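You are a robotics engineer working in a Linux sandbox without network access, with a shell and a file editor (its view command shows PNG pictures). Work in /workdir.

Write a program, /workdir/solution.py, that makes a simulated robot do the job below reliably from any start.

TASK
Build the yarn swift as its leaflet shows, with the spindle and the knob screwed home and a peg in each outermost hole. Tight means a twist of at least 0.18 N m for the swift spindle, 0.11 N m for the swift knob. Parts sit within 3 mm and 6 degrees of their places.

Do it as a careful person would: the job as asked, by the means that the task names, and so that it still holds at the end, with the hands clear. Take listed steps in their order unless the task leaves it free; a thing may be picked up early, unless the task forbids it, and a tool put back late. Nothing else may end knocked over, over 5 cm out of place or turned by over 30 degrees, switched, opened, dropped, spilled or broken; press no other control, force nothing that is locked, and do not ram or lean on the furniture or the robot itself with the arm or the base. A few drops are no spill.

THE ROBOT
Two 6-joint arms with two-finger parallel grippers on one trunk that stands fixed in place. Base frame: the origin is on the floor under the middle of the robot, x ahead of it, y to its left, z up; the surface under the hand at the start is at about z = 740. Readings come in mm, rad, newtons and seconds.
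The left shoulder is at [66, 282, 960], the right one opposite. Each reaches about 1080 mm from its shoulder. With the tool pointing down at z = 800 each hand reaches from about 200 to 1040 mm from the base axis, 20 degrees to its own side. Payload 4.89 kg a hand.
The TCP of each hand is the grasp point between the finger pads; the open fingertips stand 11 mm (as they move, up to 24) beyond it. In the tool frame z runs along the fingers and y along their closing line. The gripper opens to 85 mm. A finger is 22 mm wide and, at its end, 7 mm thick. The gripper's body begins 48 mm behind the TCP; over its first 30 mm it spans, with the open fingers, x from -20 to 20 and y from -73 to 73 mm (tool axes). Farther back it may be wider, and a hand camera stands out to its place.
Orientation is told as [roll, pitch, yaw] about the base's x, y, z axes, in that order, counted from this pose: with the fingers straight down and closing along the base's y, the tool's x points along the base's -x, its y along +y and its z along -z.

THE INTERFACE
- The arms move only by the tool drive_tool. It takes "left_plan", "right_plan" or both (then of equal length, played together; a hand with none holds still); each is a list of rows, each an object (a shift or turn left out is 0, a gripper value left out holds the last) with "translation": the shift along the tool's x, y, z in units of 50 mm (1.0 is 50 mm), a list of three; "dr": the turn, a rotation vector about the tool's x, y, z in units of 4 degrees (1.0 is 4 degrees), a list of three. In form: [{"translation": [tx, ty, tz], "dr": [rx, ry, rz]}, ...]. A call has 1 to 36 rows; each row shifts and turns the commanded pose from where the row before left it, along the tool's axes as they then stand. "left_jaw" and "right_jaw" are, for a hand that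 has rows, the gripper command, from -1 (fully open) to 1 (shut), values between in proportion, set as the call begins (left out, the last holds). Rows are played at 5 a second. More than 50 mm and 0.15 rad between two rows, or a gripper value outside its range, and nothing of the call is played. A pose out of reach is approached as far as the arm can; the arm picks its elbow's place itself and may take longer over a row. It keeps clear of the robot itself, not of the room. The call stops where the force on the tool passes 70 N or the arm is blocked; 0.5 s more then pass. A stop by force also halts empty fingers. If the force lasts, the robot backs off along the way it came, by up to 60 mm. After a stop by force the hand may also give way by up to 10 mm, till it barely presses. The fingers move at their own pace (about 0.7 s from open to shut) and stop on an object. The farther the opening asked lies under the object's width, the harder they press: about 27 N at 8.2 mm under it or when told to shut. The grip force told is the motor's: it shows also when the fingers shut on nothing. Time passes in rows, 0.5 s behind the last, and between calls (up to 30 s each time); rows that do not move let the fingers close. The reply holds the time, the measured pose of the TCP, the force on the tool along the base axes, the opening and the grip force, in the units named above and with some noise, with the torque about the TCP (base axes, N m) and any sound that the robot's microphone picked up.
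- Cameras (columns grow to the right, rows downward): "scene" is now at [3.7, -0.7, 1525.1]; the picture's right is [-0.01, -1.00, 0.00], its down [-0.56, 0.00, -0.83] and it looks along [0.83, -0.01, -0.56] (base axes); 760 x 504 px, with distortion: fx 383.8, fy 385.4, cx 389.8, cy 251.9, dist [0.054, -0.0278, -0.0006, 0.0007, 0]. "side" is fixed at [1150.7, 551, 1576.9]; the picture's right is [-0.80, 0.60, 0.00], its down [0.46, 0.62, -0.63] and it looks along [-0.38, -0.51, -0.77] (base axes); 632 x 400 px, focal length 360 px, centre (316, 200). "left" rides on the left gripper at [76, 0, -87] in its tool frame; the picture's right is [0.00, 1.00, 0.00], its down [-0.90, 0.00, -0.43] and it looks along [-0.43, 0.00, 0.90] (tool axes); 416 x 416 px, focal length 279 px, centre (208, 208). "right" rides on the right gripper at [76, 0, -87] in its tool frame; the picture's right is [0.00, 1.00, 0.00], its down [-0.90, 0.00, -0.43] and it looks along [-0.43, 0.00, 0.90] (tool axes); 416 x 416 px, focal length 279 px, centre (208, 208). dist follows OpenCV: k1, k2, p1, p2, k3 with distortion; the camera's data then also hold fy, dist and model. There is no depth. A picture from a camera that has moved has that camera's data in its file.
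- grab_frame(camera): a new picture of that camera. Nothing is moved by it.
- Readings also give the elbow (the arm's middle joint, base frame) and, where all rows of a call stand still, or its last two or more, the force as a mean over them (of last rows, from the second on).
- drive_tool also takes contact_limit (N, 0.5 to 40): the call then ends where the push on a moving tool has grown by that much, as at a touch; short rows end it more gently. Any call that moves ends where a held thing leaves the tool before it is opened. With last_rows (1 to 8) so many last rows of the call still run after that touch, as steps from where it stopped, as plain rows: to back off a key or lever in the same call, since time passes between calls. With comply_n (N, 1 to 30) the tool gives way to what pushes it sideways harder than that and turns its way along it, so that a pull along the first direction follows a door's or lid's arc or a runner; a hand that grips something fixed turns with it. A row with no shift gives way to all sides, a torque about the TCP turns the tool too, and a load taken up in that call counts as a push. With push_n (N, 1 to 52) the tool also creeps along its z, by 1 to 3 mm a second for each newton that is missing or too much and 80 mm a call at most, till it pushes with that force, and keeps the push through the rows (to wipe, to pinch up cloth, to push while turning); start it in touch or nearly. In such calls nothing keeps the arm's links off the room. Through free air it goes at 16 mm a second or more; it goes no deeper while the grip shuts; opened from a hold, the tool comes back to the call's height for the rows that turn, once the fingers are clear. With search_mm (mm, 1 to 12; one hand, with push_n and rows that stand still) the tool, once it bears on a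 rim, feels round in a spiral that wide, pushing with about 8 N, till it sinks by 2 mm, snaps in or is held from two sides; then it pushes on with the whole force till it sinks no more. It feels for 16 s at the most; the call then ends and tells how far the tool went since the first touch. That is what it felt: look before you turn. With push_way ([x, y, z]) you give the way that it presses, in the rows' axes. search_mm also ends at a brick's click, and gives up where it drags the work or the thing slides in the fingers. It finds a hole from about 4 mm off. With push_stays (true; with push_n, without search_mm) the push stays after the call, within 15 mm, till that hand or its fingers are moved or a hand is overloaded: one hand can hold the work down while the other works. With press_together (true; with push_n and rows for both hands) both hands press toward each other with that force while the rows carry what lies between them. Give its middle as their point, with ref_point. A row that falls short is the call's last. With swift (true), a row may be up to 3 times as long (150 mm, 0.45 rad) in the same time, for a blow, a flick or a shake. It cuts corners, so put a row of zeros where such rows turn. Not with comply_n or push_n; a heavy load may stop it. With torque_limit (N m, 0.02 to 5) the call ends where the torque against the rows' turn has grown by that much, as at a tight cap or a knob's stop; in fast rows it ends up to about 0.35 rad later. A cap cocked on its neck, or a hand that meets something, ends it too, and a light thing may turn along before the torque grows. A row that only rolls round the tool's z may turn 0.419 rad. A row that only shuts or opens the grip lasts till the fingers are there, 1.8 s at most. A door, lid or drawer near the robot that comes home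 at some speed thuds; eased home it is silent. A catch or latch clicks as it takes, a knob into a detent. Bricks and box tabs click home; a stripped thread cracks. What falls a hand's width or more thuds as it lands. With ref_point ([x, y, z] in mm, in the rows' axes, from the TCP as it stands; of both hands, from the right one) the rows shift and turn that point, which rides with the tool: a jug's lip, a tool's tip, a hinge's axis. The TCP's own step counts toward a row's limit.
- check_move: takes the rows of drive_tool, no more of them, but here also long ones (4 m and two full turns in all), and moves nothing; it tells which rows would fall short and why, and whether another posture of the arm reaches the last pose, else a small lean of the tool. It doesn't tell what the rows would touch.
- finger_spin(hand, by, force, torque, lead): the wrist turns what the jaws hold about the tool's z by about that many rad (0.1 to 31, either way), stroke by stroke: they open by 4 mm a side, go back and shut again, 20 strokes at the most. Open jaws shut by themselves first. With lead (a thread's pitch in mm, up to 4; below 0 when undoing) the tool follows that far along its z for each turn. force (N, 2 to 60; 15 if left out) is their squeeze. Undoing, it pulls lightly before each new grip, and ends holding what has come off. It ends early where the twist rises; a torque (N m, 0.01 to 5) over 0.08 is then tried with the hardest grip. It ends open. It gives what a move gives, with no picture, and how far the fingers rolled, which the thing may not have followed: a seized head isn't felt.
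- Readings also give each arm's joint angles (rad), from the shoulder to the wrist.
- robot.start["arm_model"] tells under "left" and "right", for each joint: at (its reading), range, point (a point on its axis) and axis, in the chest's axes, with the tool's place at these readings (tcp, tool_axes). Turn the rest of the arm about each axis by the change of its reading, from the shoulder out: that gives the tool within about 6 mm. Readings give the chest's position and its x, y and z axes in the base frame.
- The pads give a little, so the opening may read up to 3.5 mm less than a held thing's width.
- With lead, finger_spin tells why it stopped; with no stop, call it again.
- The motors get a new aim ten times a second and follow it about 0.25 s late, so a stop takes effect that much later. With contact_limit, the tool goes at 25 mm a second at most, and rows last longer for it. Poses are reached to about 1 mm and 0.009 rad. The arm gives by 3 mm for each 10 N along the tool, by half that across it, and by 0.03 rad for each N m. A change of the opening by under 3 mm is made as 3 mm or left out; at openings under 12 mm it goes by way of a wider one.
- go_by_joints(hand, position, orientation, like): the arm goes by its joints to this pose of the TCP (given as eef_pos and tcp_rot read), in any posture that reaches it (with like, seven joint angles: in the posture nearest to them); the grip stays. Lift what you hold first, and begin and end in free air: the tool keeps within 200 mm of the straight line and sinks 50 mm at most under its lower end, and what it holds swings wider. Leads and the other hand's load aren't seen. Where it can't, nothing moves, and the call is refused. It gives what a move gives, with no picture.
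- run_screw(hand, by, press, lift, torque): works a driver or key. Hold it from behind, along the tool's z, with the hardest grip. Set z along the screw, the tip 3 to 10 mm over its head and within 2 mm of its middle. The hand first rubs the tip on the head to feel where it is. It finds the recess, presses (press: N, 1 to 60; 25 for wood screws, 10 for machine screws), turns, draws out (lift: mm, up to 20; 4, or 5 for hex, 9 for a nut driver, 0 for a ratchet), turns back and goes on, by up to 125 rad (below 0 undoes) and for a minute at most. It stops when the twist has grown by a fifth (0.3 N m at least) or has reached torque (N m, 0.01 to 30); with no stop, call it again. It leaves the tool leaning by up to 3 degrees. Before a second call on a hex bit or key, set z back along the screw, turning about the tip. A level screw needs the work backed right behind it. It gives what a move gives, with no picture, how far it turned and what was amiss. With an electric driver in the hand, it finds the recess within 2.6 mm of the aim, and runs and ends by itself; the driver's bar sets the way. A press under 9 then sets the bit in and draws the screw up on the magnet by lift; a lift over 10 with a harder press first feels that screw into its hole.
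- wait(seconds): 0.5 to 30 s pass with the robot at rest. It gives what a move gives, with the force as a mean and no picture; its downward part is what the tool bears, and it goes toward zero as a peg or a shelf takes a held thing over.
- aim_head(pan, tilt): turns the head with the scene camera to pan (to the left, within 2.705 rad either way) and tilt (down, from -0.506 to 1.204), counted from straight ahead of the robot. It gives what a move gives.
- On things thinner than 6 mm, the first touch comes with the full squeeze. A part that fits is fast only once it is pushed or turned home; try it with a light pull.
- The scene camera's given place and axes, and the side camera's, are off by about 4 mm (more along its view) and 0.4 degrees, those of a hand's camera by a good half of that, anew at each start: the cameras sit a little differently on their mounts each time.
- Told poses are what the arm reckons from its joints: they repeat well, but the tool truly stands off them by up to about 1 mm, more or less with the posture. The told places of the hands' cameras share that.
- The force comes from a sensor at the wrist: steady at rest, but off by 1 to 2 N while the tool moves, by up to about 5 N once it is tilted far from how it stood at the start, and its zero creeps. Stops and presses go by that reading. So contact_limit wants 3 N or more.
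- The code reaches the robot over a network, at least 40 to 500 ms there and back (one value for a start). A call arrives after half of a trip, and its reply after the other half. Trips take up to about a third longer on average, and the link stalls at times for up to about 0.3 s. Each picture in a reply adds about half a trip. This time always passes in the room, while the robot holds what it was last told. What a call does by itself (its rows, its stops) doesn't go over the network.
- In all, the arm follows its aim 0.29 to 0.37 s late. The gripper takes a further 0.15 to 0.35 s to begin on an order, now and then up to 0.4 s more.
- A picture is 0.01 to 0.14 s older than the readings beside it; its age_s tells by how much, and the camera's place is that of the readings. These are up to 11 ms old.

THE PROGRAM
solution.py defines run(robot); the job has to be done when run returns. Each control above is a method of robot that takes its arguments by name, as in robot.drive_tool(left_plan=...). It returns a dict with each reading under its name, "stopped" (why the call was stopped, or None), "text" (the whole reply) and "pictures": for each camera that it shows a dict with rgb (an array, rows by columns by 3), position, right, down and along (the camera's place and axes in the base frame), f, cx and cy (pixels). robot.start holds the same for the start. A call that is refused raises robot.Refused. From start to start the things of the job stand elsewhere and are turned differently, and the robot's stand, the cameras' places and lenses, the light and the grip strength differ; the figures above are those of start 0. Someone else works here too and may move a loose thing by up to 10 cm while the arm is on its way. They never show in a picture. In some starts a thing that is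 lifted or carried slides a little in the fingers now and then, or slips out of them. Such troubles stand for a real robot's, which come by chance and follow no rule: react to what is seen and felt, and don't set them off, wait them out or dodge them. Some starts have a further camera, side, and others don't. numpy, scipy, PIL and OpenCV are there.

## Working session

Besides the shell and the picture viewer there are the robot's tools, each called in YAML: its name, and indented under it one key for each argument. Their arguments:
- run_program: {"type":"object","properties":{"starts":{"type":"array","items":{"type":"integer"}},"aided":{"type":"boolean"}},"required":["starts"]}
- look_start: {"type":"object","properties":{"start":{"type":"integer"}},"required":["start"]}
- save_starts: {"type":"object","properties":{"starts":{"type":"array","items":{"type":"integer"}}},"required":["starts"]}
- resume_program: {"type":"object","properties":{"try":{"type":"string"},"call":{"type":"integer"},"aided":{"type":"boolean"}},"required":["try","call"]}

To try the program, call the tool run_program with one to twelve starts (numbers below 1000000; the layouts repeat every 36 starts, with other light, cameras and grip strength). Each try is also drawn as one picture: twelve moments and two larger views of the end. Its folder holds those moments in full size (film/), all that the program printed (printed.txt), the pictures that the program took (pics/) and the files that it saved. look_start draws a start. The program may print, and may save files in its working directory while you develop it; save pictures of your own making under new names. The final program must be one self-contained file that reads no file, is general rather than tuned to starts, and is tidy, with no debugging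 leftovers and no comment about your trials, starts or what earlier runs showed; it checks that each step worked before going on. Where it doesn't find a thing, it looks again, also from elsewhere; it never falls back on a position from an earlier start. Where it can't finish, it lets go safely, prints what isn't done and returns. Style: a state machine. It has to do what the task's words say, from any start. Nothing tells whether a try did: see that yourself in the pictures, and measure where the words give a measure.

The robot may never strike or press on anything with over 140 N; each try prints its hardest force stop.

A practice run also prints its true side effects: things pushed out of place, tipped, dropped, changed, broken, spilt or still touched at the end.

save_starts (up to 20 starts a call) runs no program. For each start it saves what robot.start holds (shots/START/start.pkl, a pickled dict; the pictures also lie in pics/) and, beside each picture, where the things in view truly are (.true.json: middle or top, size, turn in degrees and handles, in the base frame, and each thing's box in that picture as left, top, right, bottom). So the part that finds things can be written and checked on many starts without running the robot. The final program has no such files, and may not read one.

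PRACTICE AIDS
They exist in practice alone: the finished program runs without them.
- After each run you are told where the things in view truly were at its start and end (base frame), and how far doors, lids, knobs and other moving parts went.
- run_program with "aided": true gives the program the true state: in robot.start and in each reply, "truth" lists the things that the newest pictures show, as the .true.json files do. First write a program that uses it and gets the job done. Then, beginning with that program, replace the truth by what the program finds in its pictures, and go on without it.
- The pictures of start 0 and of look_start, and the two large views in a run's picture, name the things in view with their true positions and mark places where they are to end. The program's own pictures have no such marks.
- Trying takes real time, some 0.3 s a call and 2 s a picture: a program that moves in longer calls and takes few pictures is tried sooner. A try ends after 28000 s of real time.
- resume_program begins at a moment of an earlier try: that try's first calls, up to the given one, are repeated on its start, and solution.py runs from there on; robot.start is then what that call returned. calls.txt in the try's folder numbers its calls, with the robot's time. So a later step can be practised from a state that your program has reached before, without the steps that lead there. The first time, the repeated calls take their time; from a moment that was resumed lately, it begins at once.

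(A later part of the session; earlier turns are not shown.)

```bash
cd /workdir && cat src/g_skills.py
```

```text
# --------------------------------------------------------------------------
# Skills: looking, picking, placing and screwing
# --------------------------------------------------------------------------

CARRY_HEIGHT = 38.0
NUDGES = [np.zeros((1, 3)), ring(1.2, 0, 5), ring(2.2, 0, 8)]  # tried in turn where a part does not go in


@dataclass
class Seat:
    """A part's place on the part that carries it, or on the board if there is none.

    Coming down, the part meets its hole or notch at the height entry and is let go at the height drop.
    """
    carrier: Part
    offset: np.ndarray
    entry: float = 0.0
    drop: float = 0.0

    @property
    def pose(self):
        return self.carrier.pose @ self.offset if self.carrier else self.offset

    def goals(self, shape):
        return [(goal, 0.0) for goal in turns_of(shape, moved(self.pose, UP * self.drop))]


class Worker:
    def __init__(self, robot):
        self.robot, self.scene = robot, Scene()
        self.hands = [Hand(robot, "left", 1), Hand(robot, "right", -1)]
        self.planner = Planner(self.scene, self.hands)
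        self.pressing = None  # the hand that holds the feet down

    # Moving

    @staticmethod
    def rest_pose(hand):
        return pose((480, 400 * hand.side, 1020), TOOL_DOWN)

    def is_parked(self, hand):
        return norm(hand.tool[:3, 3] - self.rest_pose(hand)[:3, 3]) < 10

    def park(self, hand):
        if not self.is_parked(hand):
            self.go(hand, self.rest_pose(hand))

    def go(self, hand, end, gap=None):
        """Takes the hand through free air, with the narrower of its two gaps."""
        narrow = hand.gap if gap is None else min(gap, hand.gap)
        route = self.planner.path(hand, end, narrow)
        if route is None:
            raise Setback(f"there is no clear way for the {hand.name} hand")
        hand.drive(*route, step=25 if hand.held else 45, gap=gap if narrow < hand.gap - 1 else None)
        if norm(hand.tool[:3, 3] - end[:3, 3]) > 2:
            hand.drive(end)
        if norm(hand.tool[:3, 3] - end[:3, 3]) > 5:
            raise Setback(f"the {hand.name} hand fell short")
        if gap is not None and gap > hand.gap + 1:
            hand.set_gap(gap)

    def travel(self, hand, end, gap=None):
        other = self.planner.other(hand)
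        if other is not self.pressing and not other.held:
            self.park(other)
        self.go(hand, end, gap)

    # Looking

    def picture(self, hand):
        reply = self.robot.grab_frame(camera=hand.name)
        return View(reply["pictures"][hand.name], hand.camera, self.scene.board, hand)

    def pictures_from(self, hand, tools):
        views = []
        for tool in tools:
            self.travel(hand, tool, None if hand.held else WIDEST)
            views.append(self.picture(hand))
        return views

    def look_at(self, part, count=2):
        """Close pictures of a part, by the hand that sees it best."""
        distance = 250 if part.shape.is_bar else 215 if part.shape is PEG else 190
        points = carry(part.pose, part.shape.surface[::len(part.shape.surface) // 12]) + 2 * UP
        points += (part.position + 2 * UP) - points.mean(0)
        options = [(*self.planner.viewpoints(hand, points, distance, count, [part], -0.2 * part.shape.is_bar), hand)
                   for hand in self.hands]
        cost, tools, hand = min(options, key=lambda option: option[0] + 0.7 * self.is_parked(option[2]))
        if not np.isfinite(cost):
            raise Setback(f"the {part.name} lies where the hands cannot look at it", part)
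        return self.pictures_from(hand, tools)

    def overview(self, hand, variant=0):
        """Pictures from above of the hand's half of the board; each variant looks from elsewhere."""
        tools = []
        for x, y in ((-110, 330), (90, 330), (90, 110), (-110, 110)):
            point = self.scene.board.position + [x, y * hand.side, 0]
            for lean in range(15 * (x > 0), 50, 8):
                rotation = turn(LEFT * -lean * DEG) @ turn(UP * variant * 1.1 * hand.side) @ TOOL_DOWN
                eye = CAMERA_MOUNT[:3, 3] + (400 - 20 * variant) * CAMERA_MOUNT[:3, :3] @ unit([0, -0.22, 1])
                tool = pose(point - rotation @ eye, rotation)
                if Posture(hand.side, tool).reachable and self.planner.room(hand, tool, WIDEST) > 20:
                    tools.append(tool)
                    break
        return self.pictures_from(hand, tools)

    def calibrate(self, hand, views):
        """Learns how the hand's camera really sits, from a bar seen from five sides."""
        scene = self.scene
        for shape in (ARM, CROSS_FOOT)[::hand.side]:
            target = Part("bar", shape)
            if search(target, views, [], scene.board) > 0.6 and abs(target.axis[2]) > 0.999:
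                break
        else:
            raise Setback("no bar lies flat for checking the camera")
        tools = []
        for azimuth, back, height in ((-100, 30, 165), (-50, 90, 215), (0, 30, 165), (50, 90, 215), (100, 30, 165)):
            options = [pose(target.position + [-back - more, 0, height], turn(UP * azimuth * DEG) @ TOOL_DOWN)
                       for more in (0, 40, 80)]
            tools += [tool for tool in options if Posture(hand.side, tool).reachable][:1]
        if fit([target], self.pictures_from(hand, tools), (), RESTING, (10, 8, 5, 3, 2, 2), hand.camera) < GOOD_FIT:
            hand.camera.correction = np.eye(4)
            raise Setback(f"the {hand.name} camera could not be checked")

    def find_missing(self, views):
        """Looks for the parts whose places are not known, on the board and on top of other things."""
        scene = self.scene
        for part in scene.loose():
            finds = []
            for lift in (0, 20, 45, 70) if part.pose is None else ():
                finds.append((search(part, views, scene.things(scene.leaflet), scene.board, lift), part.pose))
                if finds[-1][0] > 0.72:
                    break
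            if finds:
                part.pose = max(finds, key=first)[1]

    def survey(self, views=None):
        """Brings the whole scene up to date."""
        scene = self.scene
        for variant in (0, 1, -1):
            views = views or [view for hand in self.hands for view in self.overview(hand, variant)]
            if scene.built and self.refit_swift(views) < GOOD_FIT:
                self.find_swift(views)
            for part in scene.loose():
                if part.pose is not None and self.refit(part, best_views(views, part.position), 3.0) < GOOD_FIT:
                    part.pose = None
            self.find_missing(views)
            missing = [part for part in scene.parts if part.pose is None]
            if not missing:
                return views
            views = None
        raise Setback(f"the {missing[0].name} is nowhere to be seen")

    def others(self, *parts):
        scene = self.scene
        return scene.things(scene.leaflet, scene.board, *parts, *(hand.held for hand in self.hands))

    def refit(self, part, views, play, *without):
        """Fits a part that should be within about this far of where it is believed to be."""
        tilt = 0.003 if abs(part.axis[2]) > 0.9999 else 0.02 * play
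        leeway = (play, play, 0.3 * play, tilt, tilt, 0.02 * play)
        return fit([part], views, self.others(part, *without), leeway, (8, 5, 3, 2))

    def refit_swift(self, views):
        """Fits what is built: the feet with what is fast on them, then the arms, which turn freely."""
        foot, built = self.scene.foot, self.scene.built
        turning = [part for part in built if part.shape in (ARM, PEG)]
        before = foot.position
        score = fit([part for part in built if part not in turning], views, self.others(), RESTING)
        for part in turning:
            part.pose = moved(part.pose, foot.position - before)
        poses, trials = [part.pose for part in turning], []
        for angle in np.array([0, 8, -8, 16, -16, 26, -26, 38, -38]) * DEG if turning else ():
            for part, at in zip(turning, poses):
                part.pose = turned(at, turn(UP * angle), foot.position)
            trials.append((fit(turning, views, self.others(), (0.05, 0.05, 0.05, 1e-3, 1e-3, 0.3)),
                           [part.pose for part in turning]))
            if trials[-1][0] > 0.65:
                break
        for part, at in zip(turning, max(trials, key=first)[1] if trials else ()):
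            part.pose = at
        return score

    def find_swift(self, views):
        """Looks for what is built, should it have been moved as a whole."""
        scene, trials = self.scene, []
        poses, cells = [part.pose for part in scene.built], work_area(scene.board)
        for shape, height in ((SWIFT_FOOT, 18), (ARM, 72)):
            known = [part for part in scene.loose() if part.pose is not None]
            image = colour_map(views, shape.colour, cells, [BOARD_TOP + height], known)
            for x, y, yaw in peaks(image, cells, *shape.size[:2], np.arange(0, np.pi, 3 * DEG), 3):
                change = turned(np.eye(4), turn(UP * wrap(yaw - bearing(poses[0][:3, 0]), np.pi / 2)), poses[0][:3, 3])
                for part, at in zip(scene.built, poses):
                    part.pose = moved(change @ at, [x - poses[0][0, 3], y - poses[0][1, 3], 0])
                trials.append((self.refit_swift(views), [part.pose for part in scene.built]))
        score, found = max(trials, key=first, default=(0.0, poses))
        for part, at in zip(scene.built, found if score > GOOD_FIT else poses):
            part.pose = at

    def locate(self, part):
        """Finds out from close by how a loose part lies."""
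        scene = self.scene
        for _ in range(4):
            if part.pose is None:
                self.survey()
            views, before = self.look_at(part, 3 if part.shape in (SPINDLE, KNOB) else 2), part.pose
            lift = max(carry(before, part.shape.surface)[:, 2].min() - ground(scene.board, part.position), 0)
            yaw = bearing(before[:3, 0] if part.shape.is_bar else before[:3, 2])
            score = recognise(part, views, self.others(part), scene.board,
                              carry(before, part.shape.middle[None])[0], yaw, lift)
            if score > GOOD_FIT + 0.1 and norm(part.position - before[:3, 3]) < 20:
                return
            if score < GOOD_FIT + 0.1:
                search(part, views, self.others(part), scene.board)
        raise Setback(f"the {part.name} could not be made out", part)

    def height_in_seat(self, part, seat, views, heights=(0.0,)):
        """How far above its seat the part is seen to sit, or None if it is not there or is askew."""
        trials = []
        for height in {*heights, seat.entry / 2, seat.entry}:
            trial = Part(part.name, part.shape, moved(seat.pose, UP * height))
            trials.append((fit([trial], views, self.others(part), (2, 2, 5, 0.04, 0.04, 0.04), (6, 4, 3, 2)), trial))
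        score, best = max(trials, key=first)
        error = best.position - seat.pose[:3, 3]
        askew = angle_between(best.axis, seat.pose[:3, 2]) > (2.5 if part.shape.is_bar else 8) * DEG
        if score > GOOD_FIT and norm(error[:2]) < (5 if part.shape in (SPINDLE, PEG) else 2.5) and not askew:
            return error[2]
        return None

    # Picking and placing

    def pick(self, move):
        hand, part, grip = move.hand, move.part, move.grip
        planned = part.pose
        self.travel(hand, backed(planned @ inverse(grip.at), APPROACH), move.opening)
        if self.refit(part, [self.picture(hand)], 2.0) < GOOD_FIT - 0.1 or norm(part.position - planned[:3, 3]) > 4:
            part.pose = planned
            raise Setback(f"the {part.name} is not where it was")
        tool = part.pose @ inverse(grip.at)
        hand.drive(backed(tool, 30))
        if hand.drive(tool, step=4, contact_limit=6) and norm(hand.tool[:3, 3] - tool[:3, 3]) > 2:
            hand.drive(backed(tool, APPROACH), step=15)
            raise Setback(f"the fingers met something on their way to the {part.name}", part)
        hand.set_gap(0)
        if not -3.5 < hand.gap - grip.width < 2.5:
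            hand.set_gap(move.opening)
            hand.drive(backed(tool, APPROACH), step=15)
            raise Setback(f"the fingers did not get the {part.name} right", part)
        held = inverse(hand.tool) @ part.pose
        held[1, 3] = grip.at[1, 3]
        hand.take(part, pose(held[:3, 3], grip.at[:3, :3]))
        self.lift(hand)

    def lift(self, hand):
        """Raises the held part to where it can be carried, and off the spindle if it is on it."""
        part, spindle = hand.held, self.scene.spindle
        rise = CARRY_HEIGHT
        if spindle in self.scene.built and norm((part.position - spindle.position)[:2]) < 25:
            rise = max(spindle.position[2] + 60 - carry(part.pose, part.shape.surface)[:, 2].min(), 10)
        hand.drive(moved(hand.aim, UP * rise), step=10)

    def refit_grip(self, hand, view):
        """Sees how the held part sits; it may have slid along the pads or swung between them."""
        part, rotation = hand.held, hand.tool[:3, :3]
        trial = Part(part.name, part.shape, hand.tool @ hand.taken)
        score = fit([trial], [view], (), (1.5, 0.7, 0.4, 0.005, 0.015, 0.005), frame=rotation @ hand.level)
        at, slid = trial.pose if score > GOOD_FIT - 0.1 else part.pose, []
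        for slide, angle in ((0, 0), (5, 0), (10, 0), (0, 12), (0, -12), (5, 25), (5, -25)) if score < 0.8 else ():
            trial.pose = moved(turned(part.pose, turn(rotation[:, 1] * angle * DEG), hand.tool[:3, 3]), -UP * slide)
            slid.append((fit([trial], [view], (), (2.5, 0.7, 4, 0.005, 0.08, 0.005),
                             frame=axes(UP, np.cross(rotation[:, 1], UP))), trial.pose))
        if slid and max(map(first, slid)) > max(score + 0.08, GOOD_FIT + 0.1):
            at = max(slid, key=first)[1]
            hand.taken = inverse(hand.tool) @ at
        hand.grip, part.pose = inverse(hand.tool) @ at, at

    def sight(self, hand, seat, hover):
        """From over the seat, sees where the held part and the seat are to each other."""
        back, across = unit(hover[:3, 0] * [1, 1, 0]), unit(hover[:3, 1] * [1, 1, 0])
        asides = [moved(hover, -ahead * back + side * across + UP * 10)
                  for ahead, side in ((55, 40), (55, -40), (0, 55), (0, -55), (-50, 0))] if seat.carrier else []
        asides = [tool for tool in asides if Posture(hand.side, tool).reachable and self.planner.is_clear(hand, tool)]
        views = self.pictures_from(hand, asides[:1] + [hover])
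        self.refit_grip(hand, views[-1])
        if seat.carrier and self.refit_swift(views) < GOOD_FIT - 0.1 and hand.held.shape is not PEG:
            raise Setback("the swift is not where it was")
        if hand.held.shape is PEG and seat.carrier:
            arm = Part("arm", ARM, seat.carrier.pose)
            if fit([arm], views, self.others(seat.carrier), (1.5, 1.5, 1, 0.003, 0.02, 0.02), (5, 3, 2)) < GOOD_FIT:
                raise Setback("the arm is not where it was")
            return arm.pose @ seat.offset
        return seat.pose

    def aim_at(self, hand, at):
        """Brings the held part to a pose, its lower end as exactly as the arm's steps allow."""
        hand.drive(at @ inverse(hand.grip), step=10)
        end = np.array([[0, 0, hand.held.shape.surface[:, 2].min()]])
        for _ in range(2):
            error = (carry(at, end) - carry(hand.held.pose, end))[0] * [1, 1, 0]
            if np.abs(error).max() > 0.55:
                hand.drive(moved(hand.aim, np.round(error)))

    def lower(self, hand, height, step):
        """Goes straight down till the held part is at this height or touches; tells whether it touched."""
        way = hand.held.position[2] - height
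        return way > 0.5 and hand.drive(moved(hand.aim, -UP * way), step=step, contact_limit=4)

    def set_in(self, hand, seat, goal):
        """Brings the held part down into its seat, turned as in goal."""
        part = hand.held
        twist = pose(rotation=seat.pose[:3, :3].T @ goal[:3, :3])
        for nudges in NUDGES:
            hover = moved(seat.pose @ twist, UP * max(seat.entry + 22, CARRY_HEIGHT)) @ inverse(hand.grip)
            at = self.sight(hand, seat, hover) @ twist
            tool = moved(at, UP * (seat.drop + 2)) @ inverse(hand.grip)
            if not Posture(hand.side, tool).reachable or self.planner.room(hand, tool, hand.gap, part) < -2:
                raise Setback(f"the {part.name} has shifted too far in the fingers")
            level = at[2, 3]
            for nudge in nudges:
                self.aim_at(hand, moved(at, UP * (seat.entry + 4) + nudge))
                if not seat.carrier:
                    self.lower(hand, level - 6, 1.5)
                    if part.position[2] > level + 5:
                        raise Setback(f"something is under the {part.name}")
                    return
                if not self.lower(hand, level + max(seat.entry - 6, seat.drop - 1), 1.0):
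                    self.lower(hand, level + seat.drop - 1, 2.0)
                if part.position[2] < level + seat.drop + min((seat.entry - seat.drop) / 2, 3.5):
                    return
                hand.drive(moved(hand.aim, UP * (level + seat.entry + 4 - part.position[2])), step=8)
        raise Setback(f"the {part.name} does not go into its place")

    def release(self, hand):
        part, width = hand.held, hand.gap
        inside = fingertip(width) - carry(hand.grip, part.shape.surface[::3])[:, 2].min()
        hand.let_go(width + 10)
        self.withdraw(hand, min(max(inside + 10, 25), 75))

    def withdraw(self, hand, distance):
        hand.drive(backed(hand.aim, distance), step=15)

    def put_down(self, hand, goal):
        part = hand.held
        self.set_in(hand, Seat(None, goal), goal)
        self.release(hand)
        part.pose = goal

    # Screwing

    def press_feet(self, hand, tool):
        above = moved(tool, 5 * UP)
        self.travel(hand, backed(above, 70), 0.0)
        self.pressing = hand
        hand.drive(backed(above, 20), step=15)
        if hand.drive(above, step=4, contact_limit=5) or not hand.drive(moved(tool, -6 * UP), step=1.5, contact_limit=4):
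            raise Setback("the fingers did not come down on the foot")
        hand.follow([hand.aim] * 8, push_n=15, push_way=(-hand.tool[2, :3]).tolist(), push_stays=True)

    def free_feet(self):
        hand, self.pressing = self.pressing, None
        if hand:
            hand.drive(moved(hand.aim, 6 * UP), backed(moved(hand.aim, 6 * UP), 70), step=15)
            self.park(hand)

    def screw(self, part, depth, lead, torque, undo=False):
        """One hand holds the feet while the other turns the part down; tells whether it came tight.

        The fingertips reach depth below the part's middle.
        """
        scene, width = self.scene, part.shape.band[2]

        def place():
            return np.append(scene.foot.position[:2], part.position[2] - depth + fingertip(width))

        options = []
        for hand in self.hands:
            tool = with_roll(hand.side, place(), -UP, 0.0)
            cost, press = self.planner.hold(self.planner.other(hand), tool)
            options.append((cost + Posture(hand.side, backed(tool, APPROACH)).strain(), hand, tool, press))
        cost, hand, tool, press = min(options, key=first)
        if not np.isfinite(cost):
            raise Setback(f"there is no room to hold the feet and turn the {part.name}")
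        self.press_feet(self.planner.other(hand), press)
        self.travel(hand, backed(tool, 65), width + 16)
        self.refit_swift([self.picture(hand)])
        tool = pose(place(), tool[:3, :3])
        hand.drive(backed(tool, 35))
        if hand.drive(tool, step=4, contact_limit=6):
            self.withdraw(hand, 65)
            raise Setback(f"the fingers met something on their way to the {part.name}")
        if undo:
            hand.spin(-4 * np.pi, -lead, 0.5)
        tight = any(hand.spin(by, lead, torque) for by in (28, 20, 14))
        self.withdraw(hand, 75)
        self.free_feet()
        return tight
```

```bash
cd /workdir && cat src/h_job.py; cat dev/trace.py dev/tr.py dev/stat.py dev/s.sh dev/t.sh
```

```text
# --------------------------------------------------------------------------
# The job, as a state machine
# --------------------------------------------------------------------------

class State(Enum):
    """The value of each state says what is still to do in it."""
    SURVEY = "find the parts"
    CLEAR_SITE = "clear a place on the board"
    FOOT = "lay down the swift foot"
    CROSS_FOOT = "lay the cross foot into it"
    SPINDLE = "stand the spindle in the feet"
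    TIGHTEN_SPINDLE = "screw the spindle home"
    LOWER_WASHER = "put on the lower washer"
    LOWER_ARM = "put on the lower arm"
    UPPER_ARM = "put on the upper arm"
    UPPER_WASHER = "put on the upper washer"
    KNOB = "start the knob on the spindle"
    TIGHTEN_KNOB = "screw the knob home"
    PEGS = "stand a peg in each outermost hole"
    INSPECT = "check the swift"
    DONE = "nothing"


MAX_SETBACKS = 7  # in one state
# Heights over the swift foot's middle: as the part stands on its thread, and screwed home.
SPINDLE_HEIGHTS, KNOB_HEIGHTS = (44.5, 38.5), (90.0, 83.0)
SPINDLE_TORQUE, KNOB_TORQUE = 0.27, 0.17


class Job(Worker):
    def __init__(self, robot):
        super().__init__(robot)
        self.seats = {}  # of the built parts
        self.state_of = {}  # in which each of them was put in
        self.calibrated, self.cocked = [], False
        self.state, self.setbacks = State.SURVEY, Counter()

    def run(self):
        while self.state is not State.DONE:
            try:
                self.state = getattr(self, "do_" + self.state.name.lower())()
            except (Setback, self.robot.Refused) as setback:
                if not self.recover(setback):
                    return self.give_up()
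        print("The yarn swift is built.")

    # The states. Each returns the next one, or raises a Setback.

    def do_survey(self):
        scene = self.scene
        for hand in self.hands:
            self.park(hand)
        self.robot.aim_head(pan=0.1 * (-1) ** self.setbacks[self.state] * self.setbacks[self.state], tilt=0.75)
        picture = self.robot.grab_frame(camera="scene")["pictures"]["scene"]
        if find_board(scene.board, View(picture, Camera(), scene.board)) < 0.3:
            raise Setback("the board is not to be seen")
        scene.leaflet.pose, views = scene.board.pose, []
        for hand in self.hands:
            own = self.overview(hand)
            if hand not in self.calibrated:
                self.calibrate(hand, own)
                self.calibrated.append(hand)
            views += own
        fit([scene.board], views, (), RESTING)
        scene.leaflet.pose = scene.board.pose
        views = self.survey(views)
        tell_feet_apart(scene.foot, scene.cross_foot, views, self.others(scene.foot, scene.cross_foot))
        find_holder(scene.holder, scene.pegs, views, self.others(), scene.board)
        return State.CLEAR_SITE

    def do_clear_site(self):
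        self.scene.choose_site()
        for part in self.scene.in_the_way():
            self.locate(part)
            self.put_aside(part)
        return State.FOOT

    def do_foot(self):
        scene, foot = self.scene, self.scene.foot
        if scene.in_the_way():
            return State.CLEAR_SITE
        seat = Seat(None, scene.site)
        move = self.fetch(foot, seat)
        self.put_down(move.hand, move.goal)
        self.locate(foot)
        if foot.axis[2] < 0.999 or norm(foot.position - scene.site[:3, 3]) > 15:
            raise Setback("the swift foot does not lie flat in its place")
        self.record(foot, seat)
        return State.CROSS_FOOT

    def do_cross_foot(self):
        self.install(self.scene.cross_foot, Seat(self.scene.foot, CROSSWISE, entry=9, drop=5.5))
        return State.SPINDLE

    def do_spindle(self):
        self.install(self.scene.spindle, self.on_axis(SPINDLE_HEIGHTS[0], entry=9))
        return State.TIGHTEN_SPINDLE

    def do_tighten_spindle(self):
        self.tighten(self.scene.spindle, SPINDLE_HEIGHTS, depth=24, lead=1.0, torque=SPINDLE_TORQUE)
        return State.LOWER_WASHER

    def do_lower_washer(self):
        self.install(self.nearest(self.scene.washers), self.on_axis(43, entry=44))
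        return State.LOWER_ARM

    def do_lower_arm(self):
        arm = max(self.loose_of(self.scene.arms), key=lambda part: part.axis[2])
        self.install(arm, self.on_axis(55, entry=36))
        return State.UPPER_ARM

    def do_upper_arm(self):
        self.align_arms()
        lower = next(arm for arm in self.scene.arms if arm in self.scene.built)
        self.install(self.nearest(self.scene.arms), Seat(lower, CROSSWISE, entry=28, drop=5.5))
        return State.UPPER_WASHER

    def do_upper_washer(self):
        self.install(self.nearest(self.scene.washers), self.on_axis(67, entry=20))
        return State.KNOB

    def do_knob(self):
        self.align_arms()
        self.install(self.scene.knob, self.on_axis(KNOB_HEIGHTS[0], entry=4))
        return State.TIGHTEN_KNOB

    def do_tighten_knob(self):
        self.tighten(self.scene.knob, KNOB_HEIGHTS, depth=6, lead=1.25, torque=KNOB_TORQUE)
        return State.PEGS

    def do_pegs(self):
        self.align_arms()
        self.install(*self.next_peg())
        if self.loose_of(self.scene.pegs):
            self.setbacks[State.PEGS] = 0
            return State.PEGS
        return State.INSPECT

    def do_inspect(self):
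        self.refit_swift(self.look_at(self.scene.built[4], 3))
        self.align_arms()
        views = [view for hand in self.hands for view in self.overview(hand)]
        self.refit_swift(views)
        state = self.check_built(views)
        for hand in self.hands:
            self.park(hand)
        return state or State.DONE

    # What the states have in common

    def on_axis(self, height, entry):
        return Seat(self.scene.foot, pose(UP * height), entry)

    def loose_of(self, parts):
        return [part for part in parts if part not in self.scene.built]

    def nearest(self, parts):
        return min(self.loose_of(parts), key=lambda part: norm(part.position - self.scene.foot.position))

    def record(self, part, seat):
        self.scene.built.append(part)
        self.seats[part], self.state_of[part] = seat, self.state

    def next_peg(self):
        """The next peg and its hole. Opposite holes follow each other, to keep the arms level."""
        holes = [Seat(arm, pose((end * PEG_RADIUS, 0, 43.5 * up), (np.eye(4) if up > 0 else FLIP)[:3, :3]), entry=14)
                 for arm in self.scene.arms for up in [np.sign(arm.axis[2])] for end in (1, -1)]
        pegs = self.loose_of(self.scene.pegs)
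        taken = [peg.position for peg in self.scene.pegs if peg not in pegs]
        holes = [hole for hole in holes if all(norm(hole.pose[:3, 3] - place) > 30 for place in taken)]
        holes.sort(key=lambda hole: sum(other.carrier is hole.carrier for other in holes))

        def effort(peg, hole):
            return min(sum(max(norm(place[:2] - [60, 420 * side]) - 800, 0) ** 2
                           for place in (peg.position, hole.pose[:3, 3])) for side in (1, -1))

        return min(itertools.permutations(pegs), key=lambda order: sum(map(effort, order, holes)))[0], holes[0]

    def ways_to_lie(self, part, wanted=UP):
        """How the part may be put aside, as (rotation, cost); a bar best lies with its notch as wanted."""
        yaws = [turn(UP * yaw * DEG) for yaw in range(0, 180, 30)]
        if part.shape.is_bar:
            flat = (np.eye(4) if wanted[2] > 0 else FLIP)[:3, :3]
            if abs(part.axis[2]) > abs(part.pose[2, 1]):
                return [(yaw @ (np.eye(4) if part.axis[2] > 0 else FLIP)[:3, :3], 0) for yaw in yaws]
            return [(yaw @ turn(AHEAD * roll * DEG) @ flat, 0) for yaw in yaws for roll in (48, -48)]
        lying = [(turn(UP * yaw * DEG) @ turn(LEFT * np.pi / 2), 3 * (part.shape is KNOB)) for yaw in range(0, 360, 60)]
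        return {WASHER: [(np.eye(3), 0)], KNOB: [(np.eye(3), 0)] + lying}.get(part.shape, lying)

    def move_aside(self, part, wanted=UP):
        places = self.scene.free_places(part, self.ways_to_lie(part, wanted))
        goals = [(goal, cost) for place, cost in places for goal in turns_of(part.shape, place)]
        return self.planner.move(part, goals, CARRY_HEIGHT) if goals else None

    def put_aside(self, part, wanted=UP, depth=0):
        """Puts a part down at a free spot, where possible in a way that is better to grip."""
        hindrance, room = self.planner.hindrance(part)
        move = self.move_aside(part, wanted) if room > -1 or depth else None
        if move is None:
            if room > 35 or depth > 1:
                raise Setback(f"the fingers cannot get at the {part.name}")
            self.locate(hindrance)
            return self.put_aside(hindrance, hindrance.axis, depth + 1)
        self.pick(move)
        self.put_down(move.hand, move.goal)

    def fetch(self, part, seat):
        """Picks the part up by a grip that fits its seat, first moving whatever stands against that."""
        for _ in range(5):
            self.locate(part)
            move = None
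            if self.planner.hindrance(part)[1] > -1:
                move = self.planner.move(part, seat.goals(part.shape), seat.entry + 25, straight=part.shape is KNOB)
            if move and move.cost < 6:
                self.pick(move)
                return move
            self.put_aside(part, seat.pose[:3, 2])
        raise Setback(f"no grip was found for the {part.name}")

    def install(self, part, seat):
        """Brings a part into its seat, unless it is there already, and sees that it sits."""
        if norm(part.position - seat.pose[:3, 3]) > 8 or not self.is_seated(part, seat):
            move = self.fetch(part, seat)
            self.set_in(move.hand, seat, move.goal)
            if part.shape is KNOB:
                move.hand.spin(2 * np.pi, 1.25, KNOB_TORQUE)
                self.withdraw(move.hand, APPROACH)
            else:
                self.release(move.hand)
            if not self.is_seated(part, seat):
                raise Setback(f"the {part.name} does not sit right", part)
        self.record(part, seat)

    def is_seated(self, part, seat):
        before, part.pose = part.pose, seat.pose
        views = self.look_at(part)
        self.refit_swift(views)
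        height = self.height_in_seat(part, seat, views)
        seated = height is not None and -(9 if part.shape in (KNOB, SPINDLE) else 4) < height < (2 if part.shape.is_bar else 3.5)
        part.pose = moved(seat.pose, UP * height * (part.shape in (KNOB, SPINDLE))) if seated else before
        return seated

    def tighten(self, part, heights, **thread):
        """Screws a part down till the twist is reached, and sees that it has gone all the way."""
        undo, self.cocked = self.cocked, False
        tight = self.screw(part, undo=undo, **thread)
        seat = self.on_axis(heights[1], entry=heights[0] - heights[1])
        views = self.look_at(part, 3)
        self.refit_swift(views)
        height = self.height_in_seat(part, seat, views)
        if height is None:
            raise Setback(f"the {part.name} does not stand straight")
        if height > 3 or not tight:
            part.pose, self.cocked = moved(seat.pose, UP * height), tight
            raise Setback(f"the {part.name} is not screwed home")
        part.pose, self.seats[part] = seat.pose, seat

    def align_arms(self):
        """Turns the arms back over the feet where they have swung away."""
        scene = self.scene
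        arms = [part for part in scene.built if part.shape is ARM]
        for _ in range(6):
            error = wrap(bearing(scene.foot.pose[:3, 0]) - bearing(arms[0].pose[:3, 0]), np.pi)
            if abs(error) < 2 * DEG:
                return
            change = turned(np.eye(4), turn(UP * np.clip(error, -0.5, 0.5)), arms[0].position)
            hand, tool = self.planner.turning(arms, change)
            self.travel(hand, backed(tool, APPROACH), 46.0)
            if hand.drive(tool, step=4, contact_limit=6):
                self.withdraw(hand, APPROACH)
                raise Setback("the fingers met something on their way to the arm")
            hand.set_gap(24.0)
            hand.drive(*(turned(tool, turn(turn_vector(change[:3, :3]) * share), arms[0].position)
                         for share in (0.25, 0.5, 0.75, 1)), step=4)
            hand.set_gap(44.0)
            self.withdraw(hand, APPROACH)
            for part in scene.built:
                if part.shape in (ARM, PEG):
                    part.pose = change @ part.pose
            self.refit_swift(self.look_at(arms[0]))
        raise Setback("the arms do not stay over the feet")

    def check_built(self, views):
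        """Takes the parts that have left their seats off the list; returns the state that puts them back."""
        scene = self.scene
        for part in scene.built[:0:-1]:
            covered = part.shape is not PEG and part is not scene.built[-1]
            if covered or self.refit(Part(part.name, part.shape, part.pose), views, 1.0, part) > GOOD_FIT:
                continue
            if not self.is_seated(part, self.seats[part]):
                scene.built.remove(part)
                part.pose = None
                self.survey()
                return self.check_built(views) or self.state_of[part]
        return None

    # When things go wrong

    def make_safe(self):
        """Frees the feet, puts down whatever is held, and parks the hands."""
        self.free_feet()
        for hand in self.hands:
            if hand.held:
                self.lift(hand)
                part = hand.held
                places = self.scene.free_places(part, self.ways_to_lie(part, part.axis))
                goals = [(goal, cost) for place, cost in places for goal in turns_of(part.shape, place)]
                grip = Grip(hand.grip, hand.gap, 0, 0)
                cost, goal = self.planner.delivery(hand, part, grip, goals, CARRY_HEIGHT, 0) if goals else (np.inf, None)
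                if np.isfinite(cost):
                    self.put_down(hand, goal)
                else:
                    self.lower(hand, TABLE_TOP, 4.0)
                    self.release(hand)
            elif not self.is_parked(hand) and hand.tool[2, 3] < 930:
                self.withdraw(hand, 30)
        for hand in self.hands:
            self.park(hand)

    def recover(self, setback):
        """Gets the hands clear and looks at everything afresh; tells whether to go on."""
        while True:
            print(f"Setback while trying to {self.state.value}: {setback}")
            self.setbacks[self.state] += 1
            if self.setbacks[self.state] > MAX_SETBACKS:
                return False
            try:
                if getattr(setback, "part", None) in self.scene.loose():
                    setback.part.pose = None
                self.make_safe()
                if self.state is not State.SURVEY:
                    self.state = self.check_built(self.survey()) or self.state
                return True
            except (Setback, self.robot.Refused) as further:
                setback = further

    def give_up(self):
        try:
            self.make_safe()
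        except (Setback, self.robot.Refused) as setback:
            print(f"The hands could not be parked: {setback}")
        states = list(State)
        print("Not done: " + "; ".join(state.value for state in states[states.index(self.state):-1]) + ".")


def run(robot):
    Job(robot).run()
# ---- development hook: logs to trace.txt, saves views
import time as _time, pickle as _pickle, traceback as _tb
np.set_printoptions(precision=1, suppress=True, linewidth=170)
_LOG = []; _VIEWS = []; _TRUTH = {}; _T0 = _time.process_time(); _J = [None]; _N = [0]; _SIM = [0]
def _log(*a): _LOG.append(f"[c{_N[0]} v{len(_VIEWS)} t{_SIM[0]:.0f} cpu{_time.process_time()-_T0:.0f}] " + " ".join(str(x) for x in a))
def _p(at): return 'None' if at is None else f"{at[:3,3]} tilt{angle_between(at[:3,2],UP)/DEG:.1f} yaw{bearing(at[:3,0])/DEG:.1f}"
class _Spy:
    def __init__(s, r): s.r = r; s.start = r.start; s.Refused = r.Refused
    def __getattr__(s, n):
        def f(**k):
            if _SIM[0] > LIMIT: raise TimeoutError('dev limit')
            _N[0] += 1; rep = getattr(s.r, n)(**k); _SIM[0] = rep.get('time', _SIM[0])
            if n == 'finger_spin': _log('   spin', k, '->', rep['stopped'], rep.get('fingers rolled'), 'z', rep[k['hand']+'_eef_pos'][2])
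            elif rep.get('stopped') and 'as was asked' not in rep['stopped']: _log('   STOP', rep['stopped'])
            if rep.get('heard'): _log('   HEARD', rep['heard'])
            if n == 'grab_frame': s.pic = rep['pictures'][k['camera']]; s.truth = rep.get('truth')
            return rep
        return f
def _true(part):
    T = _J[0].robot.truth
    if not T or part.pose is None: return ''
    c = [t for t in T if t['name'].split()[-1] == part.name.split()[-1]]
    if not c: return ''
    t = min(c, key=lambda t: norm(np.array(t['centre']) - part.position))
    return f" | truth-est {np.array(t['centre']) - part.position} tilt{t['tilt']} yaw{t['yaw']}"
def _wrap(cls, name, after=None, before=None):
    old = getattr(cls, name)
    def new(self, *a, **k):
        if before: before(self, *a, **k)
        r = old(self, *a, **k)
        if after: after(self, r, *a, **k)
        return r
    setattr(cls, name, new)
def _pic(s, v, h):
    _VIEWS.append(dict(pic={k: x for k, x in s.robot.pic.items() if k != 'rgb'}, green=(h.camera.green, h.camera.brightness), cam=h.name, corr=h.camera.correction, tool=h.tool, gap=h.gap, state=s.state.name, truth=s.robot.truth,
        held=s.scene.parts.index(h.held) if h.held else None, poses=[p.pose for p in s.scene.parts + [s.scene.holder, s.scene.board]], built=[s.scene.parts.index(p) for p in s.scene.built]))
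_wrap(Worker, 'picture', _pic)
_wrap(Worker, 'calibrate', lambda s, r, h, v: _log('calibrated', h.name, h.camera.correction[:3, 3], turn_vector(h.camera.correction[:3, :3]) / DEG))
_wrap(Worker, 'survey', lambda s, r, *a: _log('survey', '; '.join(f"{p.name} {p.position.round()} t{angle_between(p.axis,UP)/DEG:.0f}" for p in s.scene.loose())))
_wrap(Worker, 'locate', lambda s, r, p: _log(' located', p.name, _p(p.pose), _true(p)))
_wrap(Worker, 'pick', lambda s, r, m: _log(' picked gap', m.hand.gap), lambda s, m: _log(' pick', m.part.name, m.hand.name, f'lean{m.grip.lean/DEG:.0f} cost{m.cost:.1f} open{m.opening:.0f} grip', m.grip.at[:3, 3], 'goal', _p(m.goal)))
_wrap(Worker, 'refit_swift', lambda s, r, v: _log(f'  swift {r:.2f}', _p(s.scene.foot.pose), _true(s.scene.foot), *[f'armyaw{bearing(p.pose[:3,0])/DEG:.1f}' for p in s.scene.built[4:5]]))
def _g0(s, h, v): s._g = h.grip
_wrap(Worker, 'refit_grip', lambda s, r, h, v: _log('  grip change', h.grip[:3, 3] - s._g[:3, 3], turn_vector(h.grip[:3, :3] @ s._g[:3, :3].T) / DEG, 'score %.2f' % fit([Part('', h.held.shape, h.held.pose)], [v], (), FIXED, (2,)), _true(h.held)), _g0)
_wrap(Worker, 'aim_at', lambda s, r, h, at: _log('  aimed err', h.held.position - at[:3, 3], 'at', at[:3, 3]))
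_wrap(Worker, 'lower', lambda s, r, h, z, st: _log(f'  lower to {z:.1f}: touched {r} z {h.held.position[2]:.1f}'))
_wrap(Worker, 'height_in_seat', lambda s, r, p, seat, *a: _log(' height_in_seat', p.name, r if r is None else round(r, 1), _true(p)))
_wrap(Worker, 'press_feet', lambda s, r, h, t: _log(' pressing', h.name, _p(h.tool), 'off', h.tool[:3, 3] - t[:3, 3]))
_wrap(Job, 'put_aside', None, lambda s, p, *a: _log(' put aside', p.name))
_wrap(Planner, 'turning', lambda s, r, a, c: _log(' align by %.1f' % (turn_vector(c[:3, :3])[2] / DEG)))
_wrap(Scene, 'choose_site', lambda s, r: _log('site', _p(s.site), [p.name for p in s.in_the_way()]))
_wrap(Job, 'recover', None, lambda s, e: _log('SETBACK', e))
for _s in State:
    if _s is not State.DONE: _wrap(Job, 'do_' + _s.name.lower(), None, lambda s: (_log('==', s.state.name), _snap(s)))
_SNAPS = []
def _snap(j):
    sc = j.scene; al = sc.parts + [sc.holder, sc.board, sc.leaflet]
    _SNAPS.append(dict(call=_N[0], state=j.state.name, poses=[p.pose for p in al], built=[al.index(p) for p in sc.built], site=sc.site,
        seats={al.index(p): (al.index(s.carrier) if s.carrier else None, s.offset, s.entry, s.drop, j.state_of[p].name) for p, s in j.seats.items()},
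        cams=[(h.camera.correction, h.camera.green, h.camera.brightness) for h in j.hands], tools=[(h.tool, h.aim, h.gap) for h in j.hands]))
RESUME = None; LIMIT = 1650
def run(robot):
    if RESUME:
        sn = _pickle.loads(RESUME)
        for h, (t, a, g) in zip(('left', 'right'), sn['tools']):
            robot.start.setdefault(h + '_eef_pos', t[:3, 3]); robot.start.setdefault(h + '_finger_gap', g)
            robot.start.setdefault(h + '_tcp_rot', Rotation.from_matrix(t[:3, :3] @ TOOL_DOWN).as_euler('xyz'))
    j = _J[0] = Job(_Spy(robot)); j.robot.truth = None
    if RESUME:
        sc = j.scene; al = sc.parts + [sc.holder, sc.board, sc.leaflet]; _N[0] = sn['call']
        for p, at in zip(al, sn['poses']): p.pose = at
        sc.built = [al[i] for i in sn['built']]; sc.site = sn['site']; j.state = State[sn['state']]
        for i, (c, o, e, d, st) in sn['seats'].items(): j.seats[al[i]] = Seat(None if c is None else al[c], o, e, d); j.state_of[al[i]] = State[st]
        for h, c, t in zip(j.hands, sn['cams'], sn['tools']): h.camera.correction, h.camera.green, h.camera.brightness = c; h.track(t[1])
    try: j.run()
    except Exception: _log(_tb.format_exc()); print('CRASH', _tb.format_exc()[-200:])
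    finally:
        _log('end rss', __import__('resource').getrusage(0).ru_maxrss // 1024); open('trace.txt', 'w').write('\n'.join(_LOG) + '\n'); _pickle.dump(dict(views=_VIEWS, snaps=_SNAPS), open('trace.pkl', 'wb'))
import pickle,glob,json,sys,numpy as np,cv2
sys.path.insert(0,'/workdir/dev'); import data
class H:
    pass
class Run:
    def __init__(s,S,name):
        s.S=S; s.dir=glob.glob('/workdir/runs/'+name)[0]; d=pickle.load(open(s.dir+'/trace.pkl','rb')); s.v=d['views']; s.snaps=d['snaps']
        s.files=[f for f in sorted(glob.glob(s.dir+'/pics/*.png'),key=lambda f:int(f.split('/')[-1].split('_')[0])) if not f.split('/')[-1].startswith('000') and 'scene' not in f]
        s.files=s.files[len(s.files)-len(s.v):]
        s.cams={c:S.Camera() for c in('left','right')}
    def scene(s,i):
        sc=s.S.Scene()
        for p,at in zip(sc.parts+[sc.holder,sc.board],s.v[i]['poses']): p.pose=at
        sc.leaflet.pose=sc.board.pose; sc.built=[sc.parts[k] for k in s.v[i]['built']]; return sc
    def view(s,i,sc=None):
        v=s.v[i]; sc=sc or s.scene(i); f=s.files[i]; pic=json.load(open(f[:-3]+'json')); pic['rgb']=cv2.imread(f)[...,::-1]
        if 'pic' in v: pic.update({k:x for k,x in v['pic'].items() if k!='rgb'})
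        cam=s.cams[v['cam']]; cam.correction=v['corr']
        if 'green' in v: cam.green,cam.brightness=v['green']
        h=H(); h.tool,h.gap=v['tool'],v['gap']; h.held=sc.parts[v['held']] if v['held'] is not None else None
        return s.S.View(pic,cam,sc.board,h)
def wire(S,view,parts,sc=4,about=None,size=110,color=(0,255,255)):
    im=cv2.resize(view.rgb.clip(0,255).astype(np.uint8),None,fx=sc,fy=sc,interpolation=cv2.INTER_CUBIC)
    for p in parts:
        for e in S.outline(view,p):
            for a in view.project(e.points)[0] if len(e.points) else []:
                cv2.circle(im,tuple(int(round(((c+.5)*sc-.5)*8)) for c in a),8,color,-1,cv2.LINE_AA,3)
    if about is not None:
        c=((view.project(np.array(about,float))[0]+.5)*sc).astype(int); h=size*sc//2
        im=np.pad(im,((h,h),(h,h),(0,0))); c=np.clip(c,0,416*sc); im=im[c[1]:c[1]+2*h,c[0]:c[0]+2*h]
    return im
import sys,glob,re
# tries per pick, per state
for f in sorted(glob.glob('/workdir/runs/%s*/trace.txt'%sys.argv[1]),key=lambda f:int(f.split('start')[1].split('/')[0])):
    out=[];cur=None;t=0
    for l in open(f):
        m=re.match(r'\[c(\d+) v(\d+) t(\d+)',l)
        if not m: continue
        t=m[3]
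        if '== ' in l:
            s=l.split('== ')[1].strip()
            if s!=cur: out.append(' '+''.join(w[:2] for w in s.split('_'))+':'); cur=s
        elif 'put aside' in l: out.append('a')
        elif ' pick ' in l: out.append('lr'['right' in l].upper())
        elif 'aimed' in l:
            if out[-1].isdigit(): out[-1]=str(int(out[-1])+1)
            else: out.append('1')
        elif 'SETBACK' in l: out.append('!')
        elif 'align by' in l: out.append('~')
    print(f.split('/')[-2][9:],'t'+t,''.join(out))
#!/bin/bash
# s.sh RUN FROM TO : trace between call numbers, compact
awk -v a=$2 -v b=$3 '{c=substr($1,3)+0; if(c>=a&&c<=b) print}' /workdir/runs/$1/trace.txt | grep -v "aimed\|lower to" | sed 's/ cpu[0-9]*//; s/  */ /g; s/\[ /[/g; s/truth-est/T/' | cut -c1-${4:-150}
#!/bin/bash
# t.sh RUN FROM_PATTERN [lines]
grep -m1 -A${3:-30} -- "$2" /workdir/runs/$1/trace.txt | sed 's/ cpu[0-9]*//; s/  */ /g; s/\[ /[/g' | cut -c1-${4:-170}
```

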